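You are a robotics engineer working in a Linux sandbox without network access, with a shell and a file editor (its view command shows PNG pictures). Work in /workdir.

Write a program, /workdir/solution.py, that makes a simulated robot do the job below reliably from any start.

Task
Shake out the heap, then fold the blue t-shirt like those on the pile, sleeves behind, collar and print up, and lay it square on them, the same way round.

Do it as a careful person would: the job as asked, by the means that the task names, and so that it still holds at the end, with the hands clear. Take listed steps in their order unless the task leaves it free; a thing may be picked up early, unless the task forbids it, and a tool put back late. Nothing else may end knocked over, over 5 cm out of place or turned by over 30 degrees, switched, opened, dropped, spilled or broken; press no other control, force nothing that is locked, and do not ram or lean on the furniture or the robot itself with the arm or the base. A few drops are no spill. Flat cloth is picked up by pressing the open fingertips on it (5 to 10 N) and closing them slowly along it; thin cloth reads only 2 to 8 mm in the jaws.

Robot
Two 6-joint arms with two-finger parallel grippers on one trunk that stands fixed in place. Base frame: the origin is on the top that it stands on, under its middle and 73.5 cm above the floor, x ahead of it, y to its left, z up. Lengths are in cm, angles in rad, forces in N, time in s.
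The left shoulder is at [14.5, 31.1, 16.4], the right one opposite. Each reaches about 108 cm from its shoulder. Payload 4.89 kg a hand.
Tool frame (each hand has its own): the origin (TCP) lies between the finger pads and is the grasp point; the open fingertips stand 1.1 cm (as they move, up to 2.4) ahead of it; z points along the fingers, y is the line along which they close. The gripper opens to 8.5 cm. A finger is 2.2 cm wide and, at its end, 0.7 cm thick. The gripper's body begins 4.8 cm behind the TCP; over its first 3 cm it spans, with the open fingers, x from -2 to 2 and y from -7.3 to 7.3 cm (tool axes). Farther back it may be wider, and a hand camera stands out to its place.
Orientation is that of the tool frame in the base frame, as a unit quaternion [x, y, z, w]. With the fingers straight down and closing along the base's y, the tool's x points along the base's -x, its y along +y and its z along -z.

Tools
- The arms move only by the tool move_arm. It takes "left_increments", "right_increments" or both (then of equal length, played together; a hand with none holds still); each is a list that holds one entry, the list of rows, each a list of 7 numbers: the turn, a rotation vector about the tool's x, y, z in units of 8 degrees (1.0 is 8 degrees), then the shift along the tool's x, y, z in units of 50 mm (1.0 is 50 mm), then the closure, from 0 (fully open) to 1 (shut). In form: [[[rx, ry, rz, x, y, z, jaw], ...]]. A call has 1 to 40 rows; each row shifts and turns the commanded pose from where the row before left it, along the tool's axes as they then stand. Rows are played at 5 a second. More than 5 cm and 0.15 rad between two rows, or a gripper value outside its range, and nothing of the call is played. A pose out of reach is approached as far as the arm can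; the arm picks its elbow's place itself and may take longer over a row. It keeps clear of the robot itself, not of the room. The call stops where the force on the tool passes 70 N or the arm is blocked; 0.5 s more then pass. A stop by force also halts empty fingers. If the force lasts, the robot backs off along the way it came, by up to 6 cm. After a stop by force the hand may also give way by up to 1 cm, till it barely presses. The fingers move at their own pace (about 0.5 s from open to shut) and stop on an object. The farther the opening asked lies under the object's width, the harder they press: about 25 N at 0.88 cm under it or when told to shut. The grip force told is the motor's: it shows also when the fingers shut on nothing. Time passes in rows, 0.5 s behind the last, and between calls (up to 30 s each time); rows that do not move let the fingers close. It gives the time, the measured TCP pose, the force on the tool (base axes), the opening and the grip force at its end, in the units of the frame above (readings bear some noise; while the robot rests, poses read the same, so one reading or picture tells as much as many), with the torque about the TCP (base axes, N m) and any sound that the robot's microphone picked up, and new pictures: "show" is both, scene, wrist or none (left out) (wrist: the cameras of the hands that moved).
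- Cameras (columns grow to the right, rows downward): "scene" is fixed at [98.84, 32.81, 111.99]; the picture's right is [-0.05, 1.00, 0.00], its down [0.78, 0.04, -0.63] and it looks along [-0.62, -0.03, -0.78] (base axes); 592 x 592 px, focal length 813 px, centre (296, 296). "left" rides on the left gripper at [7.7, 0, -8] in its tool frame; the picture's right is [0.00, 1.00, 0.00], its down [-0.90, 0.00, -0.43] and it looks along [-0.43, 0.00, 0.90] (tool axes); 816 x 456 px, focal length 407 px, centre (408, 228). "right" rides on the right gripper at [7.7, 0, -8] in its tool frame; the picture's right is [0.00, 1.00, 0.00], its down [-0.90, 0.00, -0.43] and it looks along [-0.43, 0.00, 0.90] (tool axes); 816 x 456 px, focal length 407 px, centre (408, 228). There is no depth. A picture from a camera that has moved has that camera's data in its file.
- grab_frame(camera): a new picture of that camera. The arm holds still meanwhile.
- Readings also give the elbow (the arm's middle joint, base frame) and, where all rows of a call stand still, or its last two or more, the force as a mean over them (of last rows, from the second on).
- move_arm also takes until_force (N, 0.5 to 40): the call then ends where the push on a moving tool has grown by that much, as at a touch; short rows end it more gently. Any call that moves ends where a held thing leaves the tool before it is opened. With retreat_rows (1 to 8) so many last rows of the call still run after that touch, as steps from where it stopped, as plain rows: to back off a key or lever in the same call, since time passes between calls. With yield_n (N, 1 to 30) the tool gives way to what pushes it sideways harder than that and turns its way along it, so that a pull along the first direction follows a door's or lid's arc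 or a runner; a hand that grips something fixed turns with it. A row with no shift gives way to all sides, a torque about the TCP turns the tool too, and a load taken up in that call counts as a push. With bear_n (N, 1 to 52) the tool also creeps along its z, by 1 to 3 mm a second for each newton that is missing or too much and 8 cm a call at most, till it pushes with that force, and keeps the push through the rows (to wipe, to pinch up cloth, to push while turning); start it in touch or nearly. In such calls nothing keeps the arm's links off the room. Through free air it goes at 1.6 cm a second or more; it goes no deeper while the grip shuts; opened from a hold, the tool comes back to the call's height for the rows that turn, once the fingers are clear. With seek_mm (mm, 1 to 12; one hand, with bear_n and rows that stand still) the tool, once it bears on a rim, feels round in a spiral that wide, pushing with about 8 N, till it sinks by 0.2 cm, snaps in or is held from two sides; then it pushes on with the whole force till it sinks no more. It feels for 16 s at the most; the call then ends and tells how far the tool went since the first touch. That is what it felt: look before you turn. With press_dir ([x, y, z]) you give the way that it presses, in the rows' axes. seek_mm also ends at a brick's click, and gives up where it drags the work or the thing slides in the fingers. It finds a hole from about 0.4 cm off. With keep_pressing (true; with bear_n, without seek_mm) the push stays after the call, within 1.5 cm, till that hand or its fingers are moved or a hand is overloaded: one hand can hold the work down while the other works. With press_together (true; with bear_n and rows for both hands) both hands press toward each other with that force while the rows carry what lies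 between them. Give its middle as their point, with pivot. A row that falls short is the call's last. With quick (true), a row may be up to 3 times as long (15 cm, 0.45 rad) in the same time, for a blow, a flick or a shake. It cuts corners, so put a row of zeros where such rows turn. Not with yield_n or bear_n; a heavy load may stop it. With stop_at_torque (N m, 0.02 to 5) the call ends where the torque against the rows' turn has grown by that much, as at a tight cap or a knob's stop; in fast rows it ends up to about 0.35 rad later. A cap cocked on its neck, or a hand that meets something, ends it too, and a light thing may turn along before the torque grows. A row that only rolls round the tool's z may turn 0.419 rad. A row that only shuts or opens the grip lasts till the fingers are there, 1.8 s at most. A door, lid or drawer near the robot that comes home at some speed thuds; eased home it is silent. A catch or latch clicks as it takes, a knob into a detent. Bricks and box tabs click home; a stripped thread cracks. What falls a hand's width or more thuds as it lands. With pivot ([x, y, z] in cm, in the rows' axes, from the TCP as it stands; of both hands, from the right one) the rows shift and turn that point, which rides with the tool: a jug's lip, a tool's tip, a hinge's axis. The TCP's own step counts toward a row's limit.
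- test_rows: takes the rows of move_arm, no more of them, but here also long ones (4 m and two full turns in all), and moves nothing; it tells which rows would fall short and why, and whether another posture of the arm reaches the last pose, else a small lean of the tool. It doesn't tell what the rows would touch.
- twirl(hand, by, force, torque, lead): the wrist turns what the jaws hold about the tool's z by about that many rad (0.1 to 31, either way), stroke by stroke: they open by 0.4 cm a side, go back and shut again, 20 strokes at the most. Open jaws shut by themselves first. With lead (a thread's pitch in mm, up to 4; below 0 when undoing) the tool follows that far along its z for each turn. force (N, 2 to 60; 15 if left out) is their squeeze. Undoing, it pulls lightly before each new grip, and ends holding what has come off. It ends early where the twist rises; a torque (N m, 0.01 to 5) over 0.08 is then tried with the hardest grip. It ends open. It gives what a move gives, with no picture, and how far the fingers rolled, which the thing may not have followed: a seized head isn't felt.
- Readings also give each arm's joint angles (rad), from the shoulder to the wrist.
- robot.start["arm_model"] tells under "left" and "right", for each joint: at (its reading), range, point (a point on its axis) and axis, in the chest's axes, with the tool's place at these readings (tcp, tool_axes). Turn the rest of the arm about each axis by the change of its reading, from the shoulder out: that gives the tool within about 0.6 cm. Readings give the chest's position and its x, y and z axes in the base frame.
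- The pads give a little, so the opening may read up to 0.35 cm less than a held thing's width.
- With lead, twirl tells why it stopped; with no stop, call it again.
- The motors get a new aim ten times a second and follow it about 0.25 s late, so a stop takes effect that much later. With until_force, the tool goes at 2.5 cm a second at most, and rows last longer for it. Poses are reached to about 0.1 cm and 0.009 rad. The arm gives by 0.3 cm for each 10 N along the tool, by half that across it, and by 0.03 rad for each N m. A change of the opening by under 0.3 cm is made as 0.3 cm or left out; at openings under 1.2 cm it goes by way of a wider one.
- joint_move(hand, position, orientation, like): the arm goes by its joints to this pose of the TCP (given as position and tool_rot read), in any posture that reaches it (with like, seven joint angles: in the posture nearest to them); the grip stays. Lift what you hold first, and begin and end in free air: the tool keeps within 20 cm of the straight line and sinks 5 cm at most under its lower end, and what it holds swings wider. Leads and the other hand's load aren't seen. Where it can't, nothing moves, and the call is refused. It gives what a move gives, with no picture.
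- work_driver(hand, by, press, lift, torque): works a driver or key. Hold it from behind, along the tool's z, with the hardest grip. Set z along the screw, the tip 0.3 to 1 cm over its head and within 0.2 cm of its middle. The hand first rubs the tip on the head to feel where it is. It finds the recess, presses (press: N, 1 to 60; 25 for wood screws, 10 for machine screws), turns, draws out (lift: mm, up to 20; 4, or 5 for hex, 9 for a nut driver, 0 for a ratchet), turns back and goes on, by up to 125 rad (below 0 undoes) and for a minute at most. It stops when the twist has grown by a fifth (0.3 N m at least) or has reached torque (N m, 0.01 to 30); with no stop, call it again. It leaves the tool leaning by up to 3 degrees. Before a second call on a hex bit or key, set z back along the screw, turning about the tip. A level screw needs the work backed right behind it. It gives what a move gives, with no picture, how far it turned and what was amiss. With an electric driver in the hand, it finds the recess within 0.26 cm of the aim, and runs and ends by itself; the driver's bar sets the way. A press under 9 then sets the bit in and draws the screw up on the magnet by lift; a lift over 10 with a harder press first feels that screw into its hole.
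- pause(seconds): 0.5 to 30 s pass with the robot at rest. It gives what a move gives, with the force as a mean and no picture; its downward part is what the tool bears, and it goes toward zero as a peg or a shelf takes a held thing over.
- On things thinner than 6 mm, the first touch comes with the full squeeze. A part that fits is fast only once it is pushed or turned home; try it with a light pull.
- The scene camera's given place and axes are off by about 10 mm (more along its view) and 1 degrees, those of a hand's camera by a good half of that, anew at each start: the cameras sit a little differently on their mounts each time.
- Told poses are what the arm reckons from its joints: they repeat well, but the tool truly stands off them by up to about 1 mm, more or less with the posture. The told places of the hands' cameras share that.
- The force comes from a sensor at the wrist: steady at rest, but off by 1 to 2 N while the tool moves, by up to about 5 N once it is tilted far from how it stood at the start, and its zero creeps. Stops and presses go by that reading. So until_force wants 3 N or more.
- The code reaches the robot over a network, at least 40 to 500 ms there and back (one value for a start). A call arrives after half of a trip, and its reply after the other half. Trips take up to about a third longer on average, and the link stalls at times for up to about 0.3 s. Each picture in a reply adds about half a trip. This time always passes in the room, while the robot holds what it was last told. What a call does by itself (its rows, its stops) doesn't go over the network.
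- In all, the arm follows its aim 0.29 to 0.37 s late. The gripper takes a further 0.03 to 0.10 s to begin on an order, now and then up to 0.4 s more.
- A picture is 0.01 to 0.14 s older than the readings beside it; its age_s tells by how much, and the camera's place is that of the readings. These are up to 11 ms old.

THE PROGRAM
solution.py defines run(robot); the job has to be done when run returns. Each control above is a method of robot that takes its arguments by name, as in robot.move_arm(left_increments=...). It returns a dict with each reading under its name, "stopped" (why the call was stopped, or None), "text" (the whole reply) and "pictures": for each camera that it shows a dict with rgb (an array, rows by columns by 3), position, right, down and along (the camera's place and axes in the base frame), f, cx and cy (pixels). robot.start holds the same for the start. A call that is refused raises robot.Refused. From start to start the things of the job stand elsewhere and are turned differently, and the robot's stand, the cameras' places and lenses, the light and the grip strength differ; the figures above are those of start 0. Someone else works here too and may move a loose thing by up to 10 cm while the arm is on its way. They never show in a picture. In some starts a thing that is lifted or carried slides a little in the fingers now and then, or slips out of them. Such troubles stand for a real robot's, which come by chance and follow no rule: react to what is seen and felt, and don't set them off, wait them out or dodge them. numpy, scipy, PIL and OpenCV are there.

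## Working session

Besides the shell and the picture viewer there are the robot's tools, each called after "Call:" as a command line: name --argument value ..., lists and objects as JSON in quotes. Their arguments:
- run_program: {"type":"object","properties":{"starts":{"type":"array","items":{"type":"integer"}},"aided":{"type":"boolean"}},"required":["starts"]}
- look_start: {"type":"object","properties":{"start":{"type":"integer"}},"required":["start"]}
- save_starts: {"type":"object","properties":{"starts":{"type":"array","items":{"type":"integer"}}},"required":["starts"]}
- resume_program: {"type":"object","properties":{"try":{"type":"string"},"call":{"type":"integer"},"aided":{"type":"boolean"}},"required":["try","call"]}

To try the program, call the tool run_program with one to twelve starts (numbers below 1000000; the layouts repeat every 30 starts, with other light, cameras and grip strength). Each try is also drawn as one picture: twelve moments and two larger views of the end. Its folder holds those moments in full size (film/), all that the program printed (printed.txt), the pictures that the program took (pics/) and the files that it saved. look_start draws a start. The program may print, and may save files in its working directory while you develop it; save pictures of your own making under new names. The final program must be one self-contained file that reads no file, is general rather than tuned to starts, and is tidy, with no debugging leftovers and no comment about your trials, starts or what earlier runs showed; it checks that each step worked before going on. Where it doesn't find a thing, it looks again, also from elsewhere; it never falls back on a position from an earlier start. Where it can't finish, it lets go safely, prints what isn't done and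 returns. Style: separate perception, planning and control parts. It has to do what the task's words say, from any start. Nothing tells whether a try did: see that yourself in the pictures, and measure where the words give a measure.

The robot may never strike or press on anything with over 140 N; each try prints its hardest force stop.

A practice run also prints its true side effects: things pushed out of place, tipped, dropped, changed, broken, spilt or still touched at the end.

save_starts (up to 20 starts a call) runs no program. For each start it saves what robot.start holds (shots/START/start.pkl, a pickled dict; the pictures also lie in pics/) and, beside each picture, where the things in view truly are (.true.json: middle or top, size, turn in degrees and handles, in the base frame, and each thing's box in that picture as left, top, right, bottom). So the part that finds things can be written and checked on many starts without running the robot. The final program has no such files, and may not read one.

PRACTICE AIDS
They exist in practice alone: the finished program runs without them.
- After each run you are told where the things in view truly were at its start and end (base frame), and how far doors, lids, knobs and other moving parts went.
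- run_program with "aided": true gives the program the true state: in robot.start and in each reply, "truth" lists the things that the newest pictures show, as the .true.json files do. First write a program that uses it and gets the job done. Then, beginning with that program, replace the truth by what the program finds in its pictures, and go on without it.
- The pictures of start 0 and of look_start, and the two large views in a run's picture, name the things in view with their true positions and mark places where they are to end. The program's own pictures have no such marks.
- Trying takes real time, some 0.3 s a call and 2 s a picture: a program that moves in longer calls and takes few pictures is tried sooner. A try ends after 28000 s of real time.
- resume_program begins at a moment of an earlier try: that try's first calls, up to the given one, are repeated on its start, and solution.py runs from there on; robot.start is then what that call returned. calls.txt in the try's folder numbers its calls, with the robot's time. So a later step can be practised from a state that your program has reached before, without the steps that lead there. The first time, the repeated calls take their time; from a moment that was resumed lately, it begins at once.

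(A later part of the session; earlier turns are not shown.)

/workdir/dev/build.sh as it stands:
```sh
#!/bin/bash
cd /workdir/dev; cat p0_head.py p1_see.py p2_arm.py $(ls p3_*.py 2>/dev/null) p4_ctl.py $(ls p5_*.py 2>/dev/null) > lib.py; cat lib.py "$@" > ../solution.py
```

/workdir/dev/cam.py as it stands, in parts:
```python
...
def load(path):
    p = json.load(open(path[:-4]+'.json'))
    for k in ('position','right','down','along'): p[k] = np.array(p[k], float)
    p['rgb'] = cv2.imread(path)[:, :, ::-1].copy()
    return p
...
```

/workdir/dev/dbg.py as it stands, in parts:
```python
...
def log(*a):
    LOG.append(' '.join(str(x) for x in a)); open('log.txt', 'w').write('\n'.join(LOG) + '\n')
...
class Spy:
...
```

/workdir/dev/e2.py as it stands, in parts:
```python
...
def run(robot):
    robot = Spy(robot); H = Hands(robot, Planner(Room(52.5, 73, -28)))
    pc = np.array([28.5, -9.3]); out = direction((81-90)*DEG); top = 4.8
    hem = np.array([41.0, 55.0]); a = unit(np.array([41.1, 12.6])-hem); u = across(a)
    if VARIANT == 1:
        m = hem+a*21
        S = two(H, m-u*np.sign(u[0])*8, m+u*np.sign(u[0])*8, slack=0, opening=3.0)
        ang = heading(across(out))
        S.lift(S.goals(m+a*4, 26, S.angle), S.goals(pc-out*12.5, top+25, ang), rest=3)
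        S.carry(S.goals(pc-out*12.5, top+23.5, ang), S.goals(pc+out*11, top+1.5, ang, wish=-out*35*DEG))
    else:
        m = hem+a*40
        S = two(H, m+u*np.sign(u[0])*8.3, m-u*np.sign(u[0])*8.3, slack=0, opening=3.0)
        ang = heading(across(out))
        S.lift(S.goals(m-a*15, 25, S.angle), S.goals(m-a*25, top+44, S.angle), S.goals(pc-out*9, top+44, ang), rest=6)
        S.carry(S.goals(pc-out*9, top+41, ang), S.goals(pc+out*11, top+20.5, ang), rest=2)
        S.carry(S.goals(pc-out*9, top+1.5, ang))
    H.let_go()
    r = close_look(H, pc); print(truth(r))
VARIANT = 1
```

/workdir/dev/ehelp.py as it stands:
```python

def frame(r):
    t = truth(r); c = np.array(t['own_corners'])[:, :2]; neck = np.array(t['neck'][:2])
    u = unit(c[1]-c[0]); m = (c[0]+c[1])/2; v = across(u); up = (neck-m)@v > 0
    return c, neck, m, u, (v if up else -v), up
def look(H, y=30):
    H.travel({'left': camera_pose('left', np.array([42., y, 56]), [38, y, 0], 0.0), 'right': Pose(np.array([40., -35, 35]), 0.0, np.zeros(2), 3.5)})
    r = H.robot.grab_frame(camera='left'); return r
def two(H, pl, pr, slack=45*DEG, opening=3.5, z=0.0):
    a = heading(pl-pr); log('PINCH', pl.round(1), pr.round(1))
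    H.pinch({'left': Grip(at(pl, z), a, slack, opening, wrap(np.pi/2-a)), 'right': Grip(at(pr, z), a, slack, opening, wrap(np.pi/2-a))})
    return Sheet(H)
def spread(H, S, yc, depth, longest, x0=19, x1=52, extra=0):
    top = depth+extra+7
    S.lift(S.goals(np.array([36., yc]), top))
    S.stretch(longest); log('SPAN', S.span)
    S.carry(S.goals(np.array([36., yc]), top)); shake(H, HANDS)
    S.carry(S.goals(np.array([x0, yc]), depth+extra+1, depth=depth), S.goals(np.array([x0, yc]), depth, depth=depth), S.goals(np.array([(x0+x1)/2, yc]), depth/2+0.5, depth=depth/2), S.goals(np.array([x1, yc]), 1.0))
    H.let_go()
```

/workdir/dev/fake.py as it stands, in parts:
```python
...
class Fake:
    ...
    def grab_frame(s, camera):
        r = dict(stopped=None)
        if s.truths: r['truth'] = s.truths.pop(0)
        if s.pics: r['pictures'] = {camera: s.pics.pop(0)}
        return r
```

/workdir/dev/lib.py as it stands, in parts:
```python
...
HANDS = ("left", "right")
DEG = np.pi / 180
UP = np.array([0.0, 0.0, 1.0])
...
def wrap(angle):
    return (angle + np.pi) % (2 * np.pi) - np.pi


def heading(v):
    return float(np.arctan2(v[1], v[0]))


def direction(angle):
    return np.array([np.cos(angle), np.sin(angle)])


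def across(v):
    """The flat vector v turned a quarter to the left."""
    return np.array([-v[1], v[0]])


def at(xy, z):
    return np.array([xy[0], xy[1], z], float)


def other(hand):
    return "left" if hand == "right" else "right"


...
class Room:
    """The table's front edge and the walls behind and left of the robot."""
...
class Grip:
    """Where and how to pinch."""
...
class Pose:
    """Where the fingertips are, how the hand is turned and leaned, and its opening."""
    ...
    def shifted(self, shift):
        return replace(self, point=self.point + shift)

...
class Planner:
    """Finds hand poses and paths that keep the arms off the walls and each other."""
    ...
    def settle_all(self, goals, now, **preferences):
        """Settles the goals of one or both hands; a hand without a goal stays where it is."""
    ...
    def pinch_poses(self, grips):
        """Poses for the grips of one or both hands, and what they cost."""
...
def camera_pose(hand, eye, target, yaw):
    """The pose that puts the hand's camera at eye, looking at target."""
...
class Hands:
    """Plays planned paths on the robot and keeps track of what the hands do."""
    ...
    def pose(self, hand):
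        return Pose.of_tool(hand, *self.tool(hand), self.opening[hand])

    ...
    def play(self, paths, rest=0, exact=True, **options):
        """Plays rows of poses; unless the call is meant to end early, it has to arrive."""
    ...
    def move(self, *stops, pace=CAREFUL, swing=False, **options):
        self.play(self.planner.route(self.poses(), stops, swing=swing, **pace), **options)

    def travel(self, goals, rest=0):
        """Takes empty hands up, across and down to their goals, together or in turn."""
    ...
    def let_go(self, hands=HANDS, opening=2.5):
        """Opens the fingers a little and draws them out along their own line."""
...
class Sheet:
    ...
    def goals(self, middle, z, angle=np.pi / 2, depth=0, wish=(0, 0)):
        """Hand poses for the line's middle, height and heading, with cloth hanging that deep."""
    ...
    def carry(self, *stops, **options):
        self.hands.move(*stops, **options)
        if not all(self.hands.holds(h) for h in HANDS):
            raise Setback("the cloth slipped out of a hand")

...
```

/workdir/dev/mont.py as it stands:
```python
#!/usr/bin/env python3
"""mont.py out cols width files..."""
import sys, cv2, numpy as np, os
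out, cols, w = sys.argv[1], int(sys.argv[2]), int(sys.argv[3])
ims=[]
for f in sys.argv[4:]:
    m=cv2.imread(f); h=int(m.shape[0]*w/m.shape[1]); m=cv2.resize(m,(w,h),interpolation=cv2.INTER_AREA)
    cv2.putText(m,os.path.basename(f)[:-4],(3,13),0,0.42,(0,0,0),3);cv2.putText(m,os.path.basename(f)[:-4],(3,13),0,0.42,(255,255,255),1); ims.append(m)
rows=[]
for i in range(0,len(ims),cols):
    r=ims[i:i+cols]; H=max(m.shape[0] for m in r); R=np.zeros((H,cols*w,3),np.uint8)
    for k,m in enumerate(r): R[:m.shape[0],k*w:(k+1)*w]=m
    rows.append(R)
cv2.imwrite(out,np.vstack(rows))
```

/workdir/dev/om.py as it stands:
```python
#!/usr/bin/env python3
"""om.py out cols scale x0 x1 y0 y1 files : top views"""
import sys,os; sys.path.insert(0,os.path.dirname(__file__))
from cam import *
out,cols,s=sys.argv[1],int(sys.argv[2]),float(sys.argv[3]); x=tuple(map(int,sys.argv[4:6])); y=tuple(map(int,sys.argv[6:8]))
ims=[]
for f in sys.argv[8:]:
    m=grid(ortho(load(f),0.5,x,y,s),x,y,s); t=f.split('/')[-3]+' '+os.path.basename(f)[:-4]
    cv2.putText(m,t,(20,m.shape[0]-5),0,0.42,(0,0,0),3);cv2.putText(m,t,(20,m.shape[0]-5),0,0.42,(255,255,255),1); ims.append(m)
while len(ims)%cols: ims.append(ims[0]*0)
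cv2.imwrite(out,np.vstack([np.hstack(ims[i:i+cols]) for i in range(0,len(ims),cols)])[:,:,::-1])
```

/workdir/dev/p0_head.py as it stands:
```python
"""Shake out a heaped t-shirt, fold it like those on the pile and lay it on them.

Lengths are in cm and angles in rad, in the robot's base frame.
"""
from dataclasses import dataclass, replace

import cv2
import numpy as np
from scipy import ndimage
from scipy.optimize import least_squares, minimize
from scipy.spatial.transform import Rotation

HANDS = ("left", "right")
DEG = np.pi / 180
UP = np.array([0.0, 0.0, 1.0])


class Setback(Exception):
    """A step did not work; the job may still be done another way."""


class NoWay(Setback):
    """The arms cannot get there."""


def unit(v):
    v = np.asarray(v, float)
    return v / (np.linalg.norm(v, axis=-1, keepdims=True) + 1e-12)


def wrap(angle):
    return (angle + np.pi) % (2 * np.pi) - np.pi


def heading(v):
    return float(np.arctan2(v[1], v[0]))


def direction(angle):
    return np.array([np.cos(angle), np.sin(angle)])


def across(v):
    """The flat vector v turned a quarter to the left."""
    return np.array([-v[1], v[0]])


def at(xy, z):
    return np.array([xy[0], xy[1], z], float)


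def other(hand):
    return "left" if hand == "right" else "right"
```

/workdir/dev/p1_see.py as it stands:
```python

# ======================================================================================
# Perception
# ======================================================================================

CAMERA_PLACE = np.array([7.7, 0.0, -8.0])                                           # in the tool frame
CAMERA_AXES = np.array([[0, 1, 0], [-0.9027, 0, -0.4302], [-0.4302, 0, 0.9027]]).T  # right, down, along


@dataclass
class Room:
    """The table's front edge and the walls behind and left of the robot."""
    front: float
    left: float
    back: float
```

```bash
cd /workdir; ls runs/011_start2/pics runs/011_start2/film; python3 dev/mont.py /tmp/a.png 2 800 $(ls runs/011_start2/pics/*_left.png | tail -2); cut -c1-220 runs/011_start2/log.txt
```

```text
runs/011_start2/film:
00_0s.png
01_13s.png
02_23s.png
03_39s.png
04_55s.png
05_71s.png
06_78s.png
07_91s.png
08_107s.png
09_123s.png
10_131s.png
11_146s.png

runs/011_start2/pics:
071_left.json
071_left.png
073_left.json
073_left.png
PINCH [33. 34.] [49. 34.]
#1 move_arm 13 ['quick'] t=122.5 wall=874 | [32.5, 33.7, 6.4] F[-0.3, -0.1, -0.1] w3.04 g0.0 | [48.9, 33.8, 5.6] F[0.4, -0.3, -0.2] w3.04 g0.0
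      own [[41.2, 51.9, 1.1], [31.6, 55.5, 0.5], [43.8, 25.9, 0.7], [38.0, 16.6, 0.4]] neck [41.1, 12.6, 0.2] open 0.54 top 2.5
#2 move_arm 2 [] t=123.6 wall=879 | [33.1, 34.0, 2.9] F[-0.4, -0.5, 1.5] w3.04 g0.3 | [49.0, 34.0, 2.8] F[0.6, -0.6, 0.9] w3.04 g0.1
      own [[41.1, 51.9, 1.1], [31.6, 55.5, 0.5], [43.8, 26.0, 0.7], [37.9, 16.7, 0.4]] neck [41.0, 12.7, 0.2] open 0.55 top 2.5
#3 move_arm 8 ['bear_n'] t=131.4 wall=949 | [33.1, 33.9, 2.8] F[1.0, 0.2, 5.9] w0.49 g29.8 | [49.1, 34.0, 2.7] F[1.0, -1.2, 7.2] w0.45 g9.5
      own [[41.3, 51.1, 1.0], [31.7, 54.6, 0.7], [43.8, 26.8, 0.6], [38.1, 17.8, 0.5]] neck [41.3, 14.0, 0.2] open 0.52 top 2.5
#4 move_arm 23 [] t=136.8 wall=1026 | [17.5, 1.0, 31.9] F[-0.5, 0.2, -0.5] w0.38 g30.0 | [15.1, -14.7, 31.7] F[0.2, 1.1, 0.0] w0.35 g7.6
      own [[15.6, -16.0, 9.0], [22.0, -5.8, 10.5], [16.9, -2.5, 16.1], [15.5, -19.3, 8.5]] neck [15.1, -7.0, 9.0] open 0.14 top 30.7
#5 move_arm 9 [] t=139.3 wall=1066 | [41.9, -3.2, 8.1] F[-0.1, -0.3, 1.6] w0.35 g29.7 | [39.5, -19.1, 8.2] F[1.3, 1.4, -0.8] w0.35 g7.7
      own [[19.1, -18.4, 3.8], [23.4, -5.4, 4.9], [27.0, -4.1, 6.6], [19.8, -20.2, 0.9]] neck [19.2, -8.0, 4.9] open 0.36 top 7.9
#6 move_arm 4 [] t=141.1 wall=1080 | [44.1, -3.6, 13.4] F[0.1, -0.1, 0.4] w2.48 g0.0 | [41.8, -19.4, 13.5] F[1.6, 1.2, -1.5] w2.48 g0.1
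      own [[19.0, -18.5, 3.8], [23.4, -5.4, 4.9], [26.8, -4.1, 6.6], [19.8, -20.2, 0.9]] neck [19.2, -8.0, 4.9] open 0.36 top 8.0
#7 move_arm 7 ['quick'] t=144.0 wall=1082 | [33.5, -9.3, 31.4] F[0.2, -0.6, 0.3] w8.5 g0.1 | [35.0, -55.0, 37.2] F[0.0, 0.1, 0.1] w3.46 g0.0
      own [[19.0, -18.5, 3.8], [23.4, -5.4, 4.9], [26.8, -4.1, 6.6], [19.8, -20.2, 0.9]] neck [19.2, -8.0, 4.9] open 0.36 top 8.0
#8 grab_frame 0 ['camera'] t=None wall=1083
      own [[19.0, -18.5, 3.8], [23.4, -5.4, 4.9], [26.8, -4.1, 6.6], [19.8, -20.2, 0.9]] neck [19.2, -8.0, 4.9] open 0.36 top 8.0
#9 move_arm 4 ['quick'] t=145.7 wall=1085 | [46.2, 4.6, 16.7] F[-0.3, -1.5, 0.9] w8.5 g0.0 | [35.1, -55.1, 37.2] F[0.2, 0.0, -0.2] w3.46 g0.0
      own [[19.0, -18.5, 3.8], [23.4, -5.4, 4.9], [26.8, -4.1, 6.6], [19.8, -20.2, 0.9]] neck [19.2, -8.0, 4.9] open 0.36 top 8.0
#10 grab_frame 0 ['camera'] t=None wall=1086
      own [[19.0, -18.5, 3.8], [23.4, -5.4, 4.9], [26.8, -4.1, 6.6], [19.8, -20.2, 0.9]] neck [19.2, -8.0, 4.9] open 0.36 top 8.0
```

View /tmp/a.png

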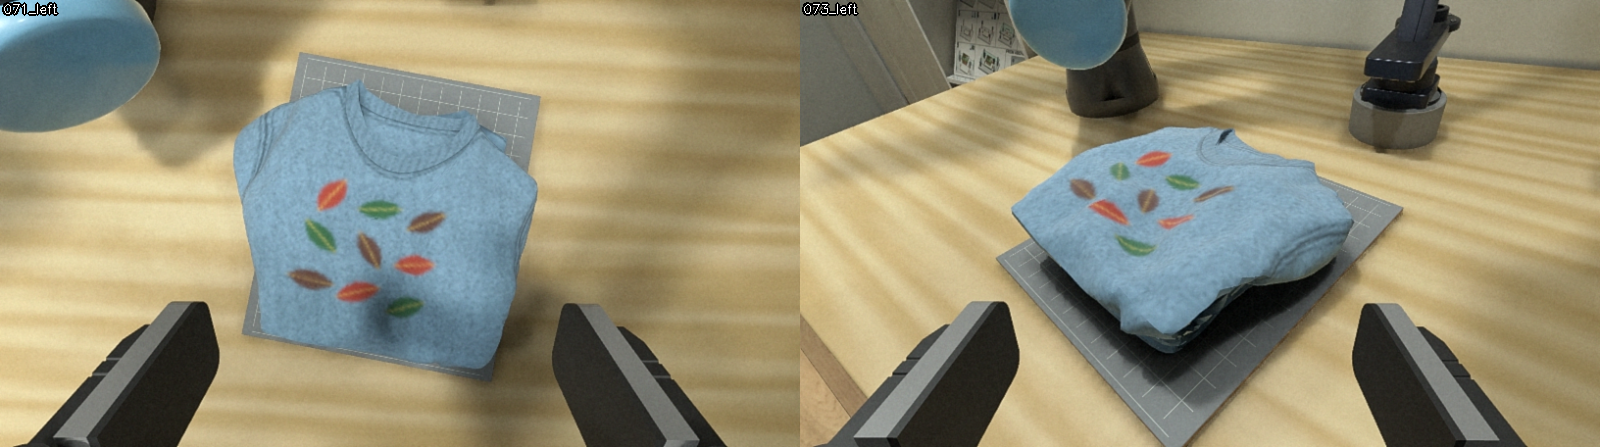

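View /workdir/runs/011_start2/film.png

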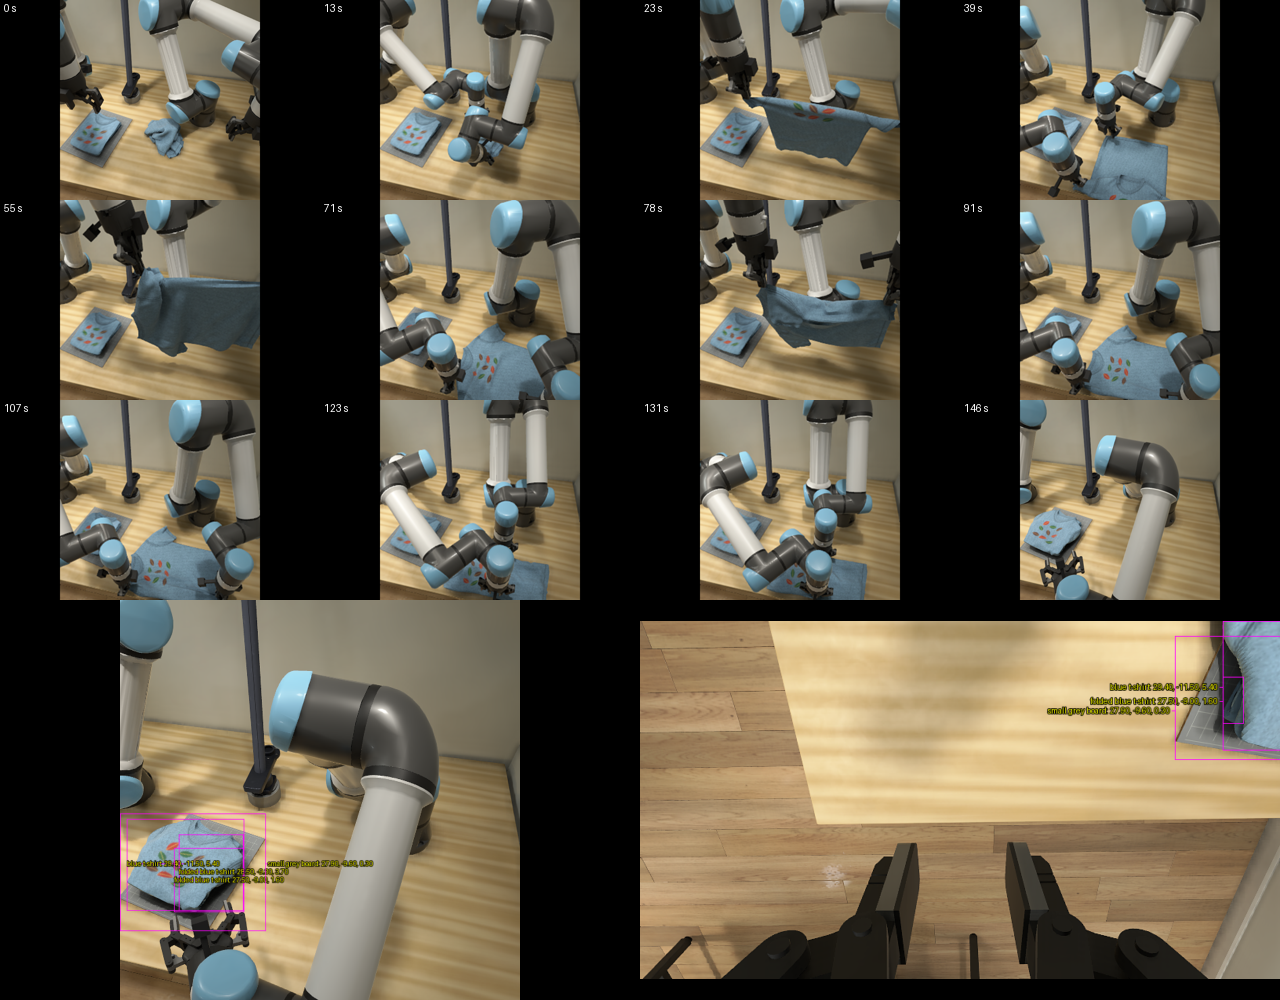

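```bash
cd /workdir && sed -i 's/^VARIANT = 1/VARIANT = 2/' dev/e2.py && python3 - <<'E'
s=open('/workdir/dev/e2.py').read()
s=s.replace("""        S.carry(S.goals(pc-out*9, top+41, ang)""","""        robot.grab_frame(camera='scene')
        S.carry(S.goals(pc-out*9, top+41, ang)""").replace("""        S.carry(S.goals(pc-out*9, top+1.5, ang))""","""        robot.grab_frame(camera='scene')
        S.carry(S.goals(pc-out*9, top+1.5, ang))""")
open('/workdir/dev/e2.py','w').write(s)
E
dev/build.sh dbg.py ehelp.py e2.py; grep -h "bear_n" -B2 runs/010_start*/log.txt | grep '^#' | awk '{print $1,$2,$3,$4,$5}' | paste - - | awk '{split($5,a,"=");split($10,b,"="); printf "%.1f ", b[2]-a[2]}'
```

```text
3.3 7.9 2.9 7.9 7.8 7.9 8.0 7.5 8.1 3.8 8.0 7.9 4.3 7.7 3.9 7.6 3.5 3.1 7.5 8.1 3.5 7.3 7.3 3.0 8.0 8.0 3.4 8.1 8.1 8.2 8.4 8.0 8.4 3.2 8.2 8.2 7.9 8.0 8.0 3.3 
```

Call:
resume_program --try "010_start2" --call 44 --aided true

```text
start 2: the program ran to its end; ended at 149 s after 13 calls; force stops 0; side effects: none; picture: runs/012_start2/film.png
truly, at the start (base frame, cm): blue t-shirt middle [22.7, 24.9, 3.0], its own corners (two of the hem, then the upper outer ends) [[23.5, 17.8, 0.2], [22.9, 23.3, 0.1], [32.9, 28.5, 0.1], [15.2, 18.9, 0.1]], the middle of its top edge [25.4, 33.5, 0.4], 20% lying open; folded blue t-shirt middle [28.5, -9.3, 3.7], turned 81.0 degrees; folded blue t-shirt middle [27.5, -9.0, 1.6], turned 78.0 degrees; small grey board middle [27.9, -9.6, 0.3], turned 80.0 degrees
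truly, at the end (base frame, cm): blue t-shirt middle [26.8, -6.9, 4.3], its own corners (two of the hem, then the upper outer ends) [[27.0, 3.7, 0.4], [16.1, -14.5, 1.8], [33.6, -16.4, 7.2], [32.0, 9.4, 0.1]], the middle of its top edge [19.8, -8.3, 6.8], 37% lying open; folded blue t-shirt middle [28.5, -9.3, 3.7], turned 81.0 degrees; folded blue t-shirt middle [27.5, -9.0, 1.6], turned 78.0 degrees; small grey board middle [27.9, -9.6, 0.3], turned 80.0 degrees
{'name': 'blue t-shirt', 'centre': [26.8, -6.9, 4.3], 'corners': [[33.5, 9.1, 0.9], [21.4, 4.1, 0.7], [14.4, -17.1, 4.1], [33.8, -24.1, 2.0]], 'top_z': 8.7, 'own_corners': [[27.0, 3.7, 0.4], [16.1, -14.5, 1.8], [33.6, -16.4, 7.2], [32.0, 9.4, 0.1]], 'lies_open': 0.37, 'neck': [19.8, -8.3, 6.8]}
```

```bash
cd /workdir; python3 dev/mont.py /tmp/a.png 2 700 $(ls runs/012_start2/pics/*_scene.png | tail -2) $(ls runs/012_start2/pics/*_left.png | tail -2); cut -c1-220 runs/012_start2/log.txt | sed -n 6,18p
```

```text
#3 move_arm 8 ['bear_n'] t=130.2 wall=83 | [50.4, 15.1, 3.0] F[-0.5, 0.1, 7.0] w0.38 g29.8 | [32.8, 15.0, 2.7] F[0.8, 1.1, 6.6] w0.53 g6.6
      own [[41.2, 51.0, 1.1], [31.8, 54.7, 0.6], [44.0, 25.2, 0.7], [38.3, 16.0, 0.2]] neck [40.9, 13.0, 0.2] open 0.52 top 2.7
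#4 move_arm 33 [] t=137.5 wall=137 | [20.7, 1.3, 50.7] F[-0.6, -0.3, -0.5] w0.32 g29.5 | [18.2, -16.0, 50.8] F[0.3, -0.1, -0.4] w0.28 g29.6
      own [[21.2, 4.1, 9.9], [15.0, -16.2, 7.3], [20.6, -12.1, 33.2], [23.5, 7.3, 34.6]] neck [20.9, -8.2, 47.4] open 0.11 top 49.7
#5 grab_frame 0 ['camera'] t=None wall=139
      own [[21.7, 4.0, 9.9], [14.9, -16.2, 7.3], [20.5, -12.4, 33.1], [23.5, 7.5, 34.7]] neck [20.9, -8.2, 47.4] open 0.12 top 49.7
#6 move_arm 11 [] t=140.6 wall=164 | [40.7, -1.8, 27.5] F[-0.9, -0.9, 0.1] w0.32 g30.2 | [37.9, -19.3, 27.6] F[-0.1, -0.1, -0.1] w0.28 g29.4
      own [[27.2, 3.6, 0.4], [16.1, -14.6, 1.8], [40.1, -15.2, 9.8], [43.8, 2.9, 11.1]] neck [40.7, -11.3, 24.3] open 0.45 top 26.4
#7 grab_frame 0 ['camera'] t=None wall=165
      own [[27.2, 3.6, 0.4], [16.1, -14.6, 1.8], [40.6, -15.8, 9.7], [44.3, 2.6, 11.2]] neck [40.7, -11.3, 24.3] open 0.45 top 26.5
#8 move_arm 7 [] t=142.8 wall=188 | [20.8, 1.0, 8.6] F[0.0, -0.7, 0.1] w0.32 g29.7 | [18.4, -16.3, 8.6] F[0.8, -0.1, 0.3] w0.28 g29.9
      own [[26.9, 3.7, 0.4], [16.1, -14.5, 1.8], [33.5, -16.4, 7.2], [32.0, 9.4, 0.2]] neck [21.1, -8.3, 6.2] open 0.37 top 7.9
#9 move_arm 4 [] t=144.4 wall=202 | [20.9, 2.5, 14.3] F[-0.5, -0.8, -0.1] w2.52 g0.0 | [18.3, -16.3, 14.6] F[0.6, -0.3, -0.5] w2.48 g0.1
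```

View /tmp/a.png

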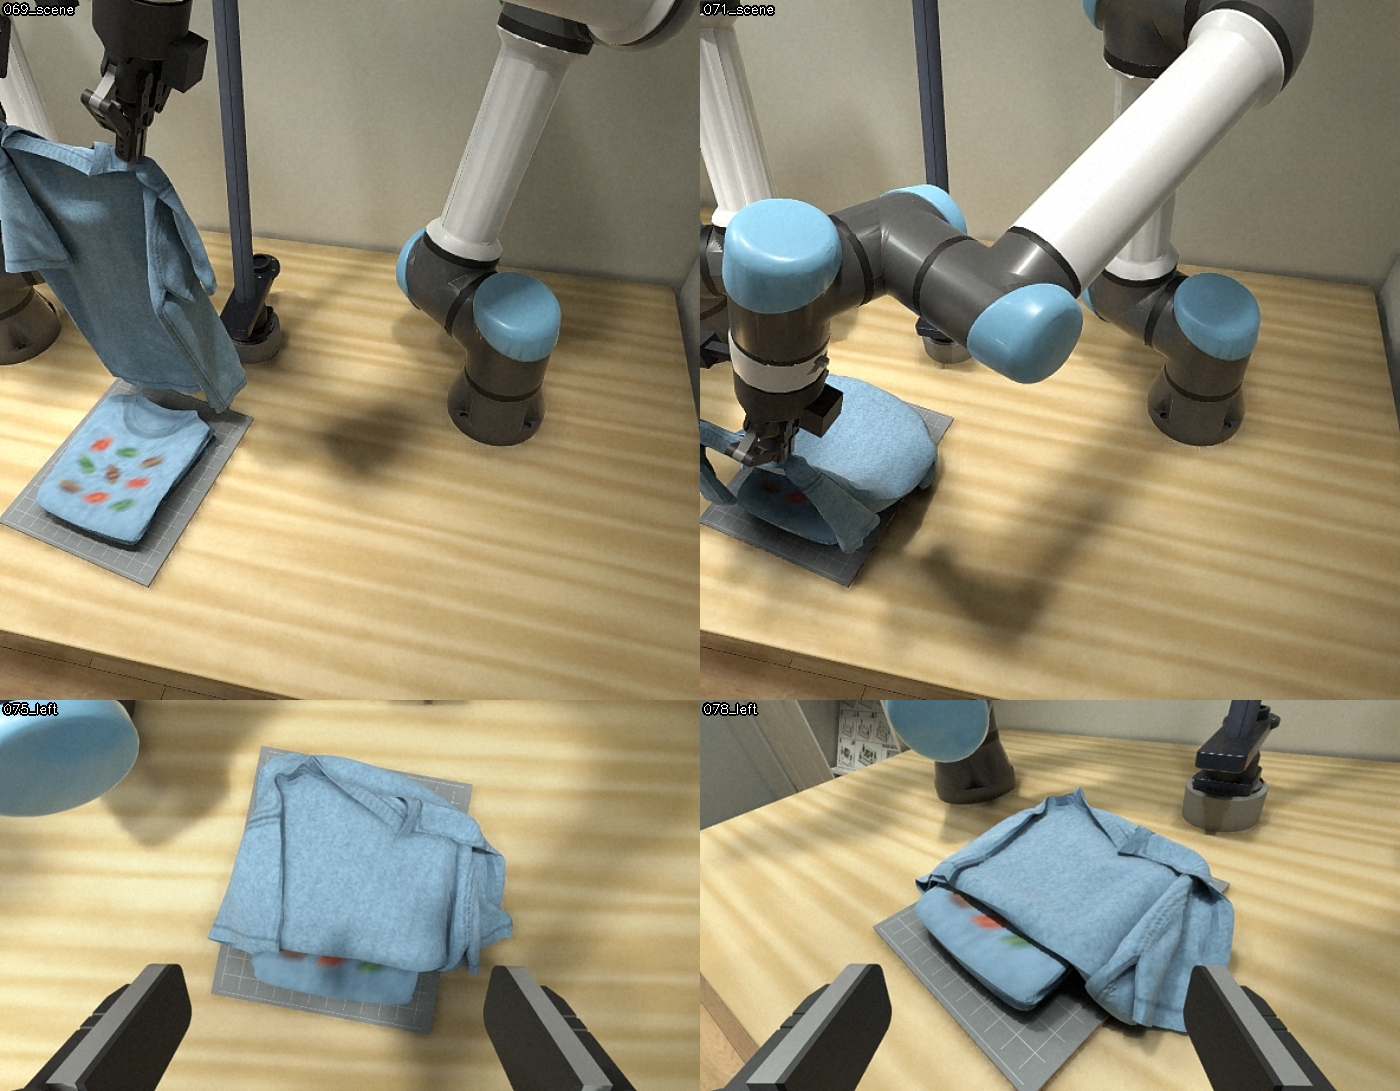

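```bash
cd /workdir
cat > /tmp/t5.py <<'E'
import sys,json,glob; sys.path.insert(0,'dev')
from lib import *
piles={}
for k in range(30):
    th=[t for f in glob.glob(f'shots/{k}/pics/*.true.json') for t in json.load(open(f))['things']]
    p=[t for t in th if t['name'].startswith('folded') and t['centre'][2]>3]; s=[t for t in th if t['name']=='blue t-shirt'][0]
    piles[k]=(p[0]['centre'][:2],p[0]['yaw']) if p else None
    print(k,piles[k],s['centre'],'A' if s['neck'][1]>s['centre'][1] else 'D', end=' | ')
    if not p: print(); continue
    P=Planner(Room(57.5,55,-24) if k in(20,27) else Room(52.5,73,-28))
    pc=np.array(piles[k][0]); out=direction((piles[k][1]-90)*DEG); side=across(out)
    for inner in HANDS:
      for s in (1,-1):
        ok=''
        for off,z,wish in ((-6*s,41,0),(10*s,24,0),(-9*s,6,s*0.6)):
            m=pc+side*off; ang=heading(-out if inner=='left' else out); ang=np.pi/2+wrap(ang-np.pi/2)
            best=None
            for fl in (0,np.pi):
              for fr in (0,np.pi):
                g={inner:Pose(at(m-out*8,z),0,None,0),other(inner):Pose(at(m+out*10,z),0,None,0)}
                g['left'].yaw=ang+fl; g['right'].yaw=ang+fr
                try:
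                    r=P.settle_all(g,None,wish=side*wish); c=max(np.linalg.norm(v.lean-side*wish) for v in r.values())
                    best=c if best is None else min(best,c)
                except NoWay: pass
            ok+='--,' if best is None else f'{best/DEG:.0f},'
        print(inner[0],'end-y' if s>0 else 'end+y',ok,end='  ')
    print()
E
python3 /tmp/t5.py
```

```text
0 ([29.4, -18.4], 68.0) [25.3, 23.1, 3.0] D | l end-y 14,10,51,  l end+y 10,14,0,  r end-y 28,14,50,  r end+y 10,28,20,  
1 ([34.3, -25.3], 78.0) [25.3, 23.1, 3.0] D | l end-y 14,10,72,  l end+y 14,22,10,  r end-y 30,10,50,  r end+y 20,28,14,  
2 ([28.5, -9.3], 81.0) [22.7, 24.9, 3.0] A | l end-y 10,10,45,  l end+y 10,14,0,  r end-y 10,10,32,  r end+y 10,20,20,  
3 ([30.6, -7.6], 95.0) [25.3, 23.1, 3.0] D | l end-y 10,10,14,  l end+y 10,14,14,  r end-y 0,10,22,  r end+y 10,10,14,  
4 ([28.8, -14.2], 105.0) [25.3, 23.1, 3.0] D | l end-y 22,10,32,  l end+y 14,22,0,  r end-y 10,0,22,  r end+y 0,20,10,  
5 ([31.8, -22.2], 106.0) [25.3, 23.1, 3.0] D | l end-y 22,20,40,  l end+y 20,22,14,  r end-y 10,10,20,  r end+y 10,14,0,  
6 ([33.6, -15.8], 93.0) [25.3, 23.1, 3.0] D | l end-y 14,10,40,  l end+y 10,20,10,  r end-y 10,10,22,  r end+y 10,20,10,  
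7 ([31.7, -25.7], 76.0) [22.7, 24.9, 3.0] A | l end-y 14,10,78,  l end+y 14,20,10,  r end-y 20,10,71,  r end+y 14,36,14,  
8 ([30.8, -24.3], 78.0) [22.7, 24.9, 3.0] A | l end-y 14,10,78,  l end+y 14,20,10,  r end-y 20,10,71,  r end+y 14,36,14,  
9 ([30.2, -15.3], 110.0) [25.3, 23.1, 3.0] D | l end-y 22,14,45,  l end+y 20,20,10,  r end-y 10,0,14,  r end+y 0,14,0,  
10 ([31.9, -12.0], 89.0) [22.7, 24.9, 3.0] A | l end-y 14,10,50,  l end+y 10,14,0,  r end-y 14,10,36,  r end+y 10,20,10,  
11 ([31.8, -21.8], 95.0) [22.7, 24.9, 3.0] A | l end-y 22,14,71,  l end+y 10,20,10,  r end-y 20,0,30,  r end+y 0,20,10,  
12 ([34.4, -11.3], 81.0) [25.3, 23.1, 3.0] D | l end-y 14,10,32,  l end+y 10,14,0,  r end-y 10,10,28,  r end+y 10,20,20,  
13 ([33.4, -18.7], 96.0) [22.7, 24.9, 3.0] A | l end-y 20,10,50,  l end+y 10,20,10,  r end-y 10,10,22,  r end+y 0,14,10,  
14 ([30.4, -22.5], 100.0) [22.7, 24.9, 3.0] A | l end-y 20,14,67,  l end+y 14,22,10,  r end-y 10,10,30,  r end+y 10,20,0,  
15 ([28.9, -13.1], 109.0) [22.7, 24.9, 3.0] A | l end-y 22,10,32,  l end+y 14,22,0,  r end-y 10,0,20,  r end+y 0,14,14,  
16 ([32.6, -24.1], 112.0) [22.7, 24.9, 3.0] A | l end-y 22,22,41,  l end+y 22,28,20,  r end-y 20,14,22,  r end+y 10,10,0,  
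17 ([35.1, -23.5], 80.0) [22.7, 24.9, 3.0] A | l end-y 14,10,78,  l end+y 14,14,10,  r end-y 20,10,50,  r end+y 14,22,14,  
18 ([31.1, -9.9], 110.0) [25.3, 23.1, 3.0] D | l end-y 20,10,28,  l end+y 14,22,0,  r end-y 0,0,10,  r end+y 0,10,10,  
19 ([31.1, -24.2], 112.0) [22.7, 24.9, 3.0] A | l end-y 22,22,41,  l end+y 22,28,20,  r end-y 10,14,20,  r end+y 14,14,0,  
20 ([34.5, -46.8], 75.0) [30.3, 3.1, 3.0] D | l end-y 51,14,72,  l end+y 22,57,14,  r end-y 70,32,80,  r end+y 41,61,10,  
21 None [22.7, 24.9, 3.0] A | 
22 ([33.4, -12.0], 84.0) [22.7, 24.9, 3.0] A | l end-y 14,10,50,  l end+y 10,14,0,  r end-y 10,10,36,  r end+y 10,20,14,  
23 ([32.7, -23.5], 62.0) [25.3, 23.1, 3.0] D | l end-y 14,10,58,  l end+y 10,20,0,  r end-y 32,14,57,  r end+y 22,36,20,  
24 ([28.2, -19.0], 89.0) [22.7, 24.9, 3.0] A | l end-y 14,10,78,  l end+y 10,22,0,  r end-y 22,10,50,  r end+y 10,32,10,  
25 ([33.3, -12.9], 105.0) [22.7, 24.9, 3.0] A | l end-y 20,10,22,  l end+y 10,20,10,  r end-y 0,0,10,  r end+y 0,10,10,  
26 ([29.3, -16.0], 98.0) [25.3, 23.1, 3.0] D | l end-y 20,10,50,  l end+y 10,22,0,  r end-y 14,0,32,  r end+y 0,20,10,  
27 ([35.0, -41.3], 120.0) [27.7, 4.9, 3.0] A | l end-y 50,28,60,  l end+y 36,50,36,  r end-y 36,30,50,  r end+y 20,32,28,  
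28 ([33.5, -7.7], 74.0) [25.3, 23.1, 3.0] D | l end-y 10,10,30,  l end+y 10,10,0,  r end-y 10,14,28,  r end+y 14,20,20,  
29 ([32.0, -23.2], 78.0) [25.3, 23.1, 3.0] D | l end-y 14,10,78,  l end+y 14,20,10,  r end-y 20,10,57,  r end+y 14,36,14,  
```

```bash
cd /workdir && python3 dev/om.py /tmp/a.png 2 14 10 56 4 62 runs/010_start2/pics/047_left.png runs/010_start10/pics/032_left.png; grep -A1 grab_frame runs/010_start2/log.txt runs/010_start10/log.txt | grep own | cut -c1-200; for k in 1 2 5 6 7 8 9 10 11 13 15 16; do echo $k $(grep SPAN runs/010_start$k/log.txt | cut -c6-9) $(grep -A1 SPAN runs/010_start$k/log.txt | grep -o 'w[0-9.]* g' | tr -d 'g'); done
```

```text
runs/010_start2/log.txt-      own [[23.5, 17.8, 0.2], [22.9, 23.3, 0.1], [32.9, 28.5, 0.1], [15.2, 18.9, 0.1]] neck [25.4, 33.5, 0.4] open 0.2 top 9.8
runs/010_start2/log.txt-      own [[24.4, 16.1, 0.5], [24.3, 46.2, 0.5], [51.8, 54.3, 0.6], [50.2, 8.8, 0.7]] neck [42.6, 31.7, 1.0] open 0.69 top 3.2
runs/010_start2/log.txt-      own [[54.8, 52.3, -5.4], [30.0, 58.0, 0.2], [16.3, 29.5, 1.0], [55.1, 22.5, -6.4]] neck [37.0, 16.3, 0.2] open 0.84 top 3.1
runs/010_start2/log.txt-      own [[46.1, 52.6, 0.2], [26.0, 54.4, 0.2], [17.8, 24.3, 0.8], [43.1, 19.4, 0.4]] neck [39.9, 12.3, 0.2] open 0.79 top 2.4
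runs/010_start2/log.txt-      own [[41.2, 51.9, 1.1], [31.6, 55.5, 0.5], [43.8, 25.9, 0.7], [38.0, 16.6, 0.4]] neck [41.1, 12.6, 0.2] open 0.54 top 2.5
runs/010_start10/log.txt-      own [[23.5, 17.8, 0.2], [22.9, 23.3, 0.1], [32.9, 28.5, 0.1], [15.2, 18.9, 0.1]] neck [25.4, 33.5, 0.4] open 0.2 top 9.8
runs/010_start10/log.txt-      own [[24.9, 13.2, 1.2], [24.7, 43.8, 0.8], [51.5, 51.9, 0.7], [50.3, 6.1, 0.6]] neck [43.8, 29.1, 0.6] open 0.69 top 2.9
runs/010_start10/log.txt-      own [[55.3, 50.0, -4.1], [27.5, 55.9, 0.2], [18.7, 27.3, 0.8], [55.6, 19.9, -4.2]] neck [36.6, 14.1, 0.2] open 0.84 top 3.1
1 41.6 36.9 w0.19 w0.28 w0.25 w0.28
2 47.1 31.3 40.2 w0.21 w0.35 w0.38 w0.35 w0.28 w0.21
5 43.3 13.9 w0.16 w0.32 w0.59 w0.32
6 42.2 36.8 w0.2 w0.36 w0.28 w0.24
7 47.5 30.3 29.1 w0.19 w0.35 w0.32 w0.32 w0.0 w0.32
8 44.3 29.4 w0.24 w0.33 w0.33 w0.45
9 42.1 37.0 21.0 w0.2 w0.36 w0.32 w0.32 w0.4 w0.32
10 46.1 30.6 w0.3 w0.41 w0.33 w0.44
11 47.4 33.2 36.1 w0.22 w0.37 w0.41 w0.37 w0.33 w0.33
13 44.4 30.4 24.1 w0.2 w0.36 w0.23 w0.4 w0.17 w0.26
15 46.2 31.2 36.2 w0.27 w0.36 w0.4 w0.32 w0.27 w0.4
16 47.0 31.8 w0.21 w0.33 w0.39 w0.36
```

View /tmp/a.png

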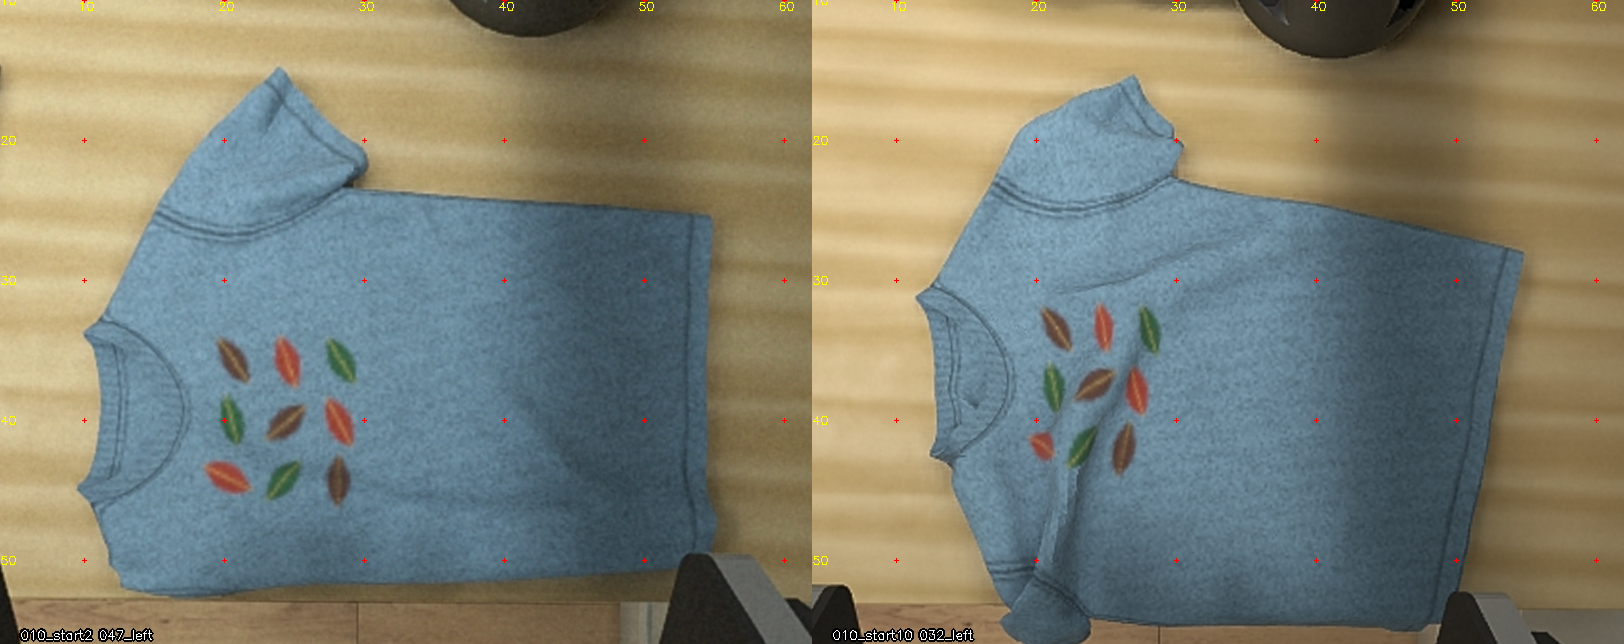

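```bash
cd /workdir
cat > dev/e2b.py <<'E'

def run(robot):
    robot = Spy(robot); H = Hands(robot, Planner(Room(52.5, 73, -28)))
    for V, (x, yl, yr) in enumerate([(41, 50, 22), (35, 47, 19), (47, 44, 16), (41, 40, 14.5)]):
        w = [3.0, 3.0, 2.0, 2.0][V]
        poses = H.planner.pinch_poses({'left': Grip(np.array([x, yl, 0.]), np.pi/2, 0, w), 'right': Grip(np.array([x, yr, 0.]), np.pi/2, 0, w)})[0]
        H.travel({h: p.shifted(UP*3) for h, p in poses.items()})
        if V in (0, 2):
            H.move({h: p.shifted(UP*0.4) for h, p in poses.items()}, pace=dict(step=2.0, turn=0.14), exact=False)
            H.play({h: [replace(H.pose(h), opening=w*s) for s in ((1, 0.5, 0) if V == 0 else (1, 0))] for h in HANDS}, exact=False, bear_n=7)
        else:
            H.move({h: p.shifted(UP*0.4) for h, p in poses.items()}, pace=dict(step=2.0, turn=0.14), exact=False)
            H.play({h: [H.pose(h)]*2 for h in HANDS}, exact=False, bear_n=7); log(robot.last['text'][:400])
            H.play({h: [replace(H.pose(h), opening=w*s) for s in ((0.7, 0.4, 0) if V == 1 else (0,))] for h in HANDS}, exact=False)
        log(robot.last['text'][:400])
        H.move({h: H.pose(h).shifted(UP*5) for h in HANDS}, exact=False)
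        H.move({h: H.pose(h).shifted(UP*-4.5) for h in HANDS}, exact=False)
        H.let_go()
    H.travel({'right': Pose(np.array([35., -35, 35]), 0.0, np.zeros(2), 3.5), 'left': camera_pose('left', np.array([45, 33, 36.]), [43, 33, 0], 0.0)})
    robot.grab_frame(camera='left')
E
dev/build.sh dbg.py ehelp.py e2b.py
```

```text
(no output)
```

Call:
resume_program --try "010_start2" --call 44 --aided true

```text
start 2: the program ran to its end; ended at 176 s after 28 calls; force stops 0; side effects: none; picture: runs/013_start2/film.png
truly, at the start (base frame, cm): blue t-shirt middle [22.7, 24.9, 3.0], its own corners (two of the hem, then the upper outer ends) [[23.5, 17.8, 0.2], [22.9, 23.3, 0.1], [32.9, 28.5, 0.1], [15.2, 18.9, 0.1]], the middle of its top edge [25.4, 33.5, 0.4], 20% lying open; folded blue t-shirt middle [28.5, -9.3, 3.7], turned 81.0 degrees; folded blue t-shirt middle [27.5, -9.0, 1.6], turned 78.0 degrees; small grey board middle [27.9, -9.6, 0.3], turned 80.0 degrees
truly, at the end (base frame, cm): blue t-shirt middle [40.8, 32.0, 0.8], its own corners (two of the hem, then the upper outer ends) [[39.2, 51.9, 1.1], [31.8, 54.7, 0.3], [43.9, 26.2, 0.5], [38.1, 16.7, 0.2]], the middle of its top edge [40.6, 13.0, 0.2], 51% lying open; folded blue t-shirt middle [28.5, -9.3, 3.7], turned 81.0 degrees; folded blue t-shirt middle [27.5, -9.0, 1.6], turned 78.0 degrees
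```

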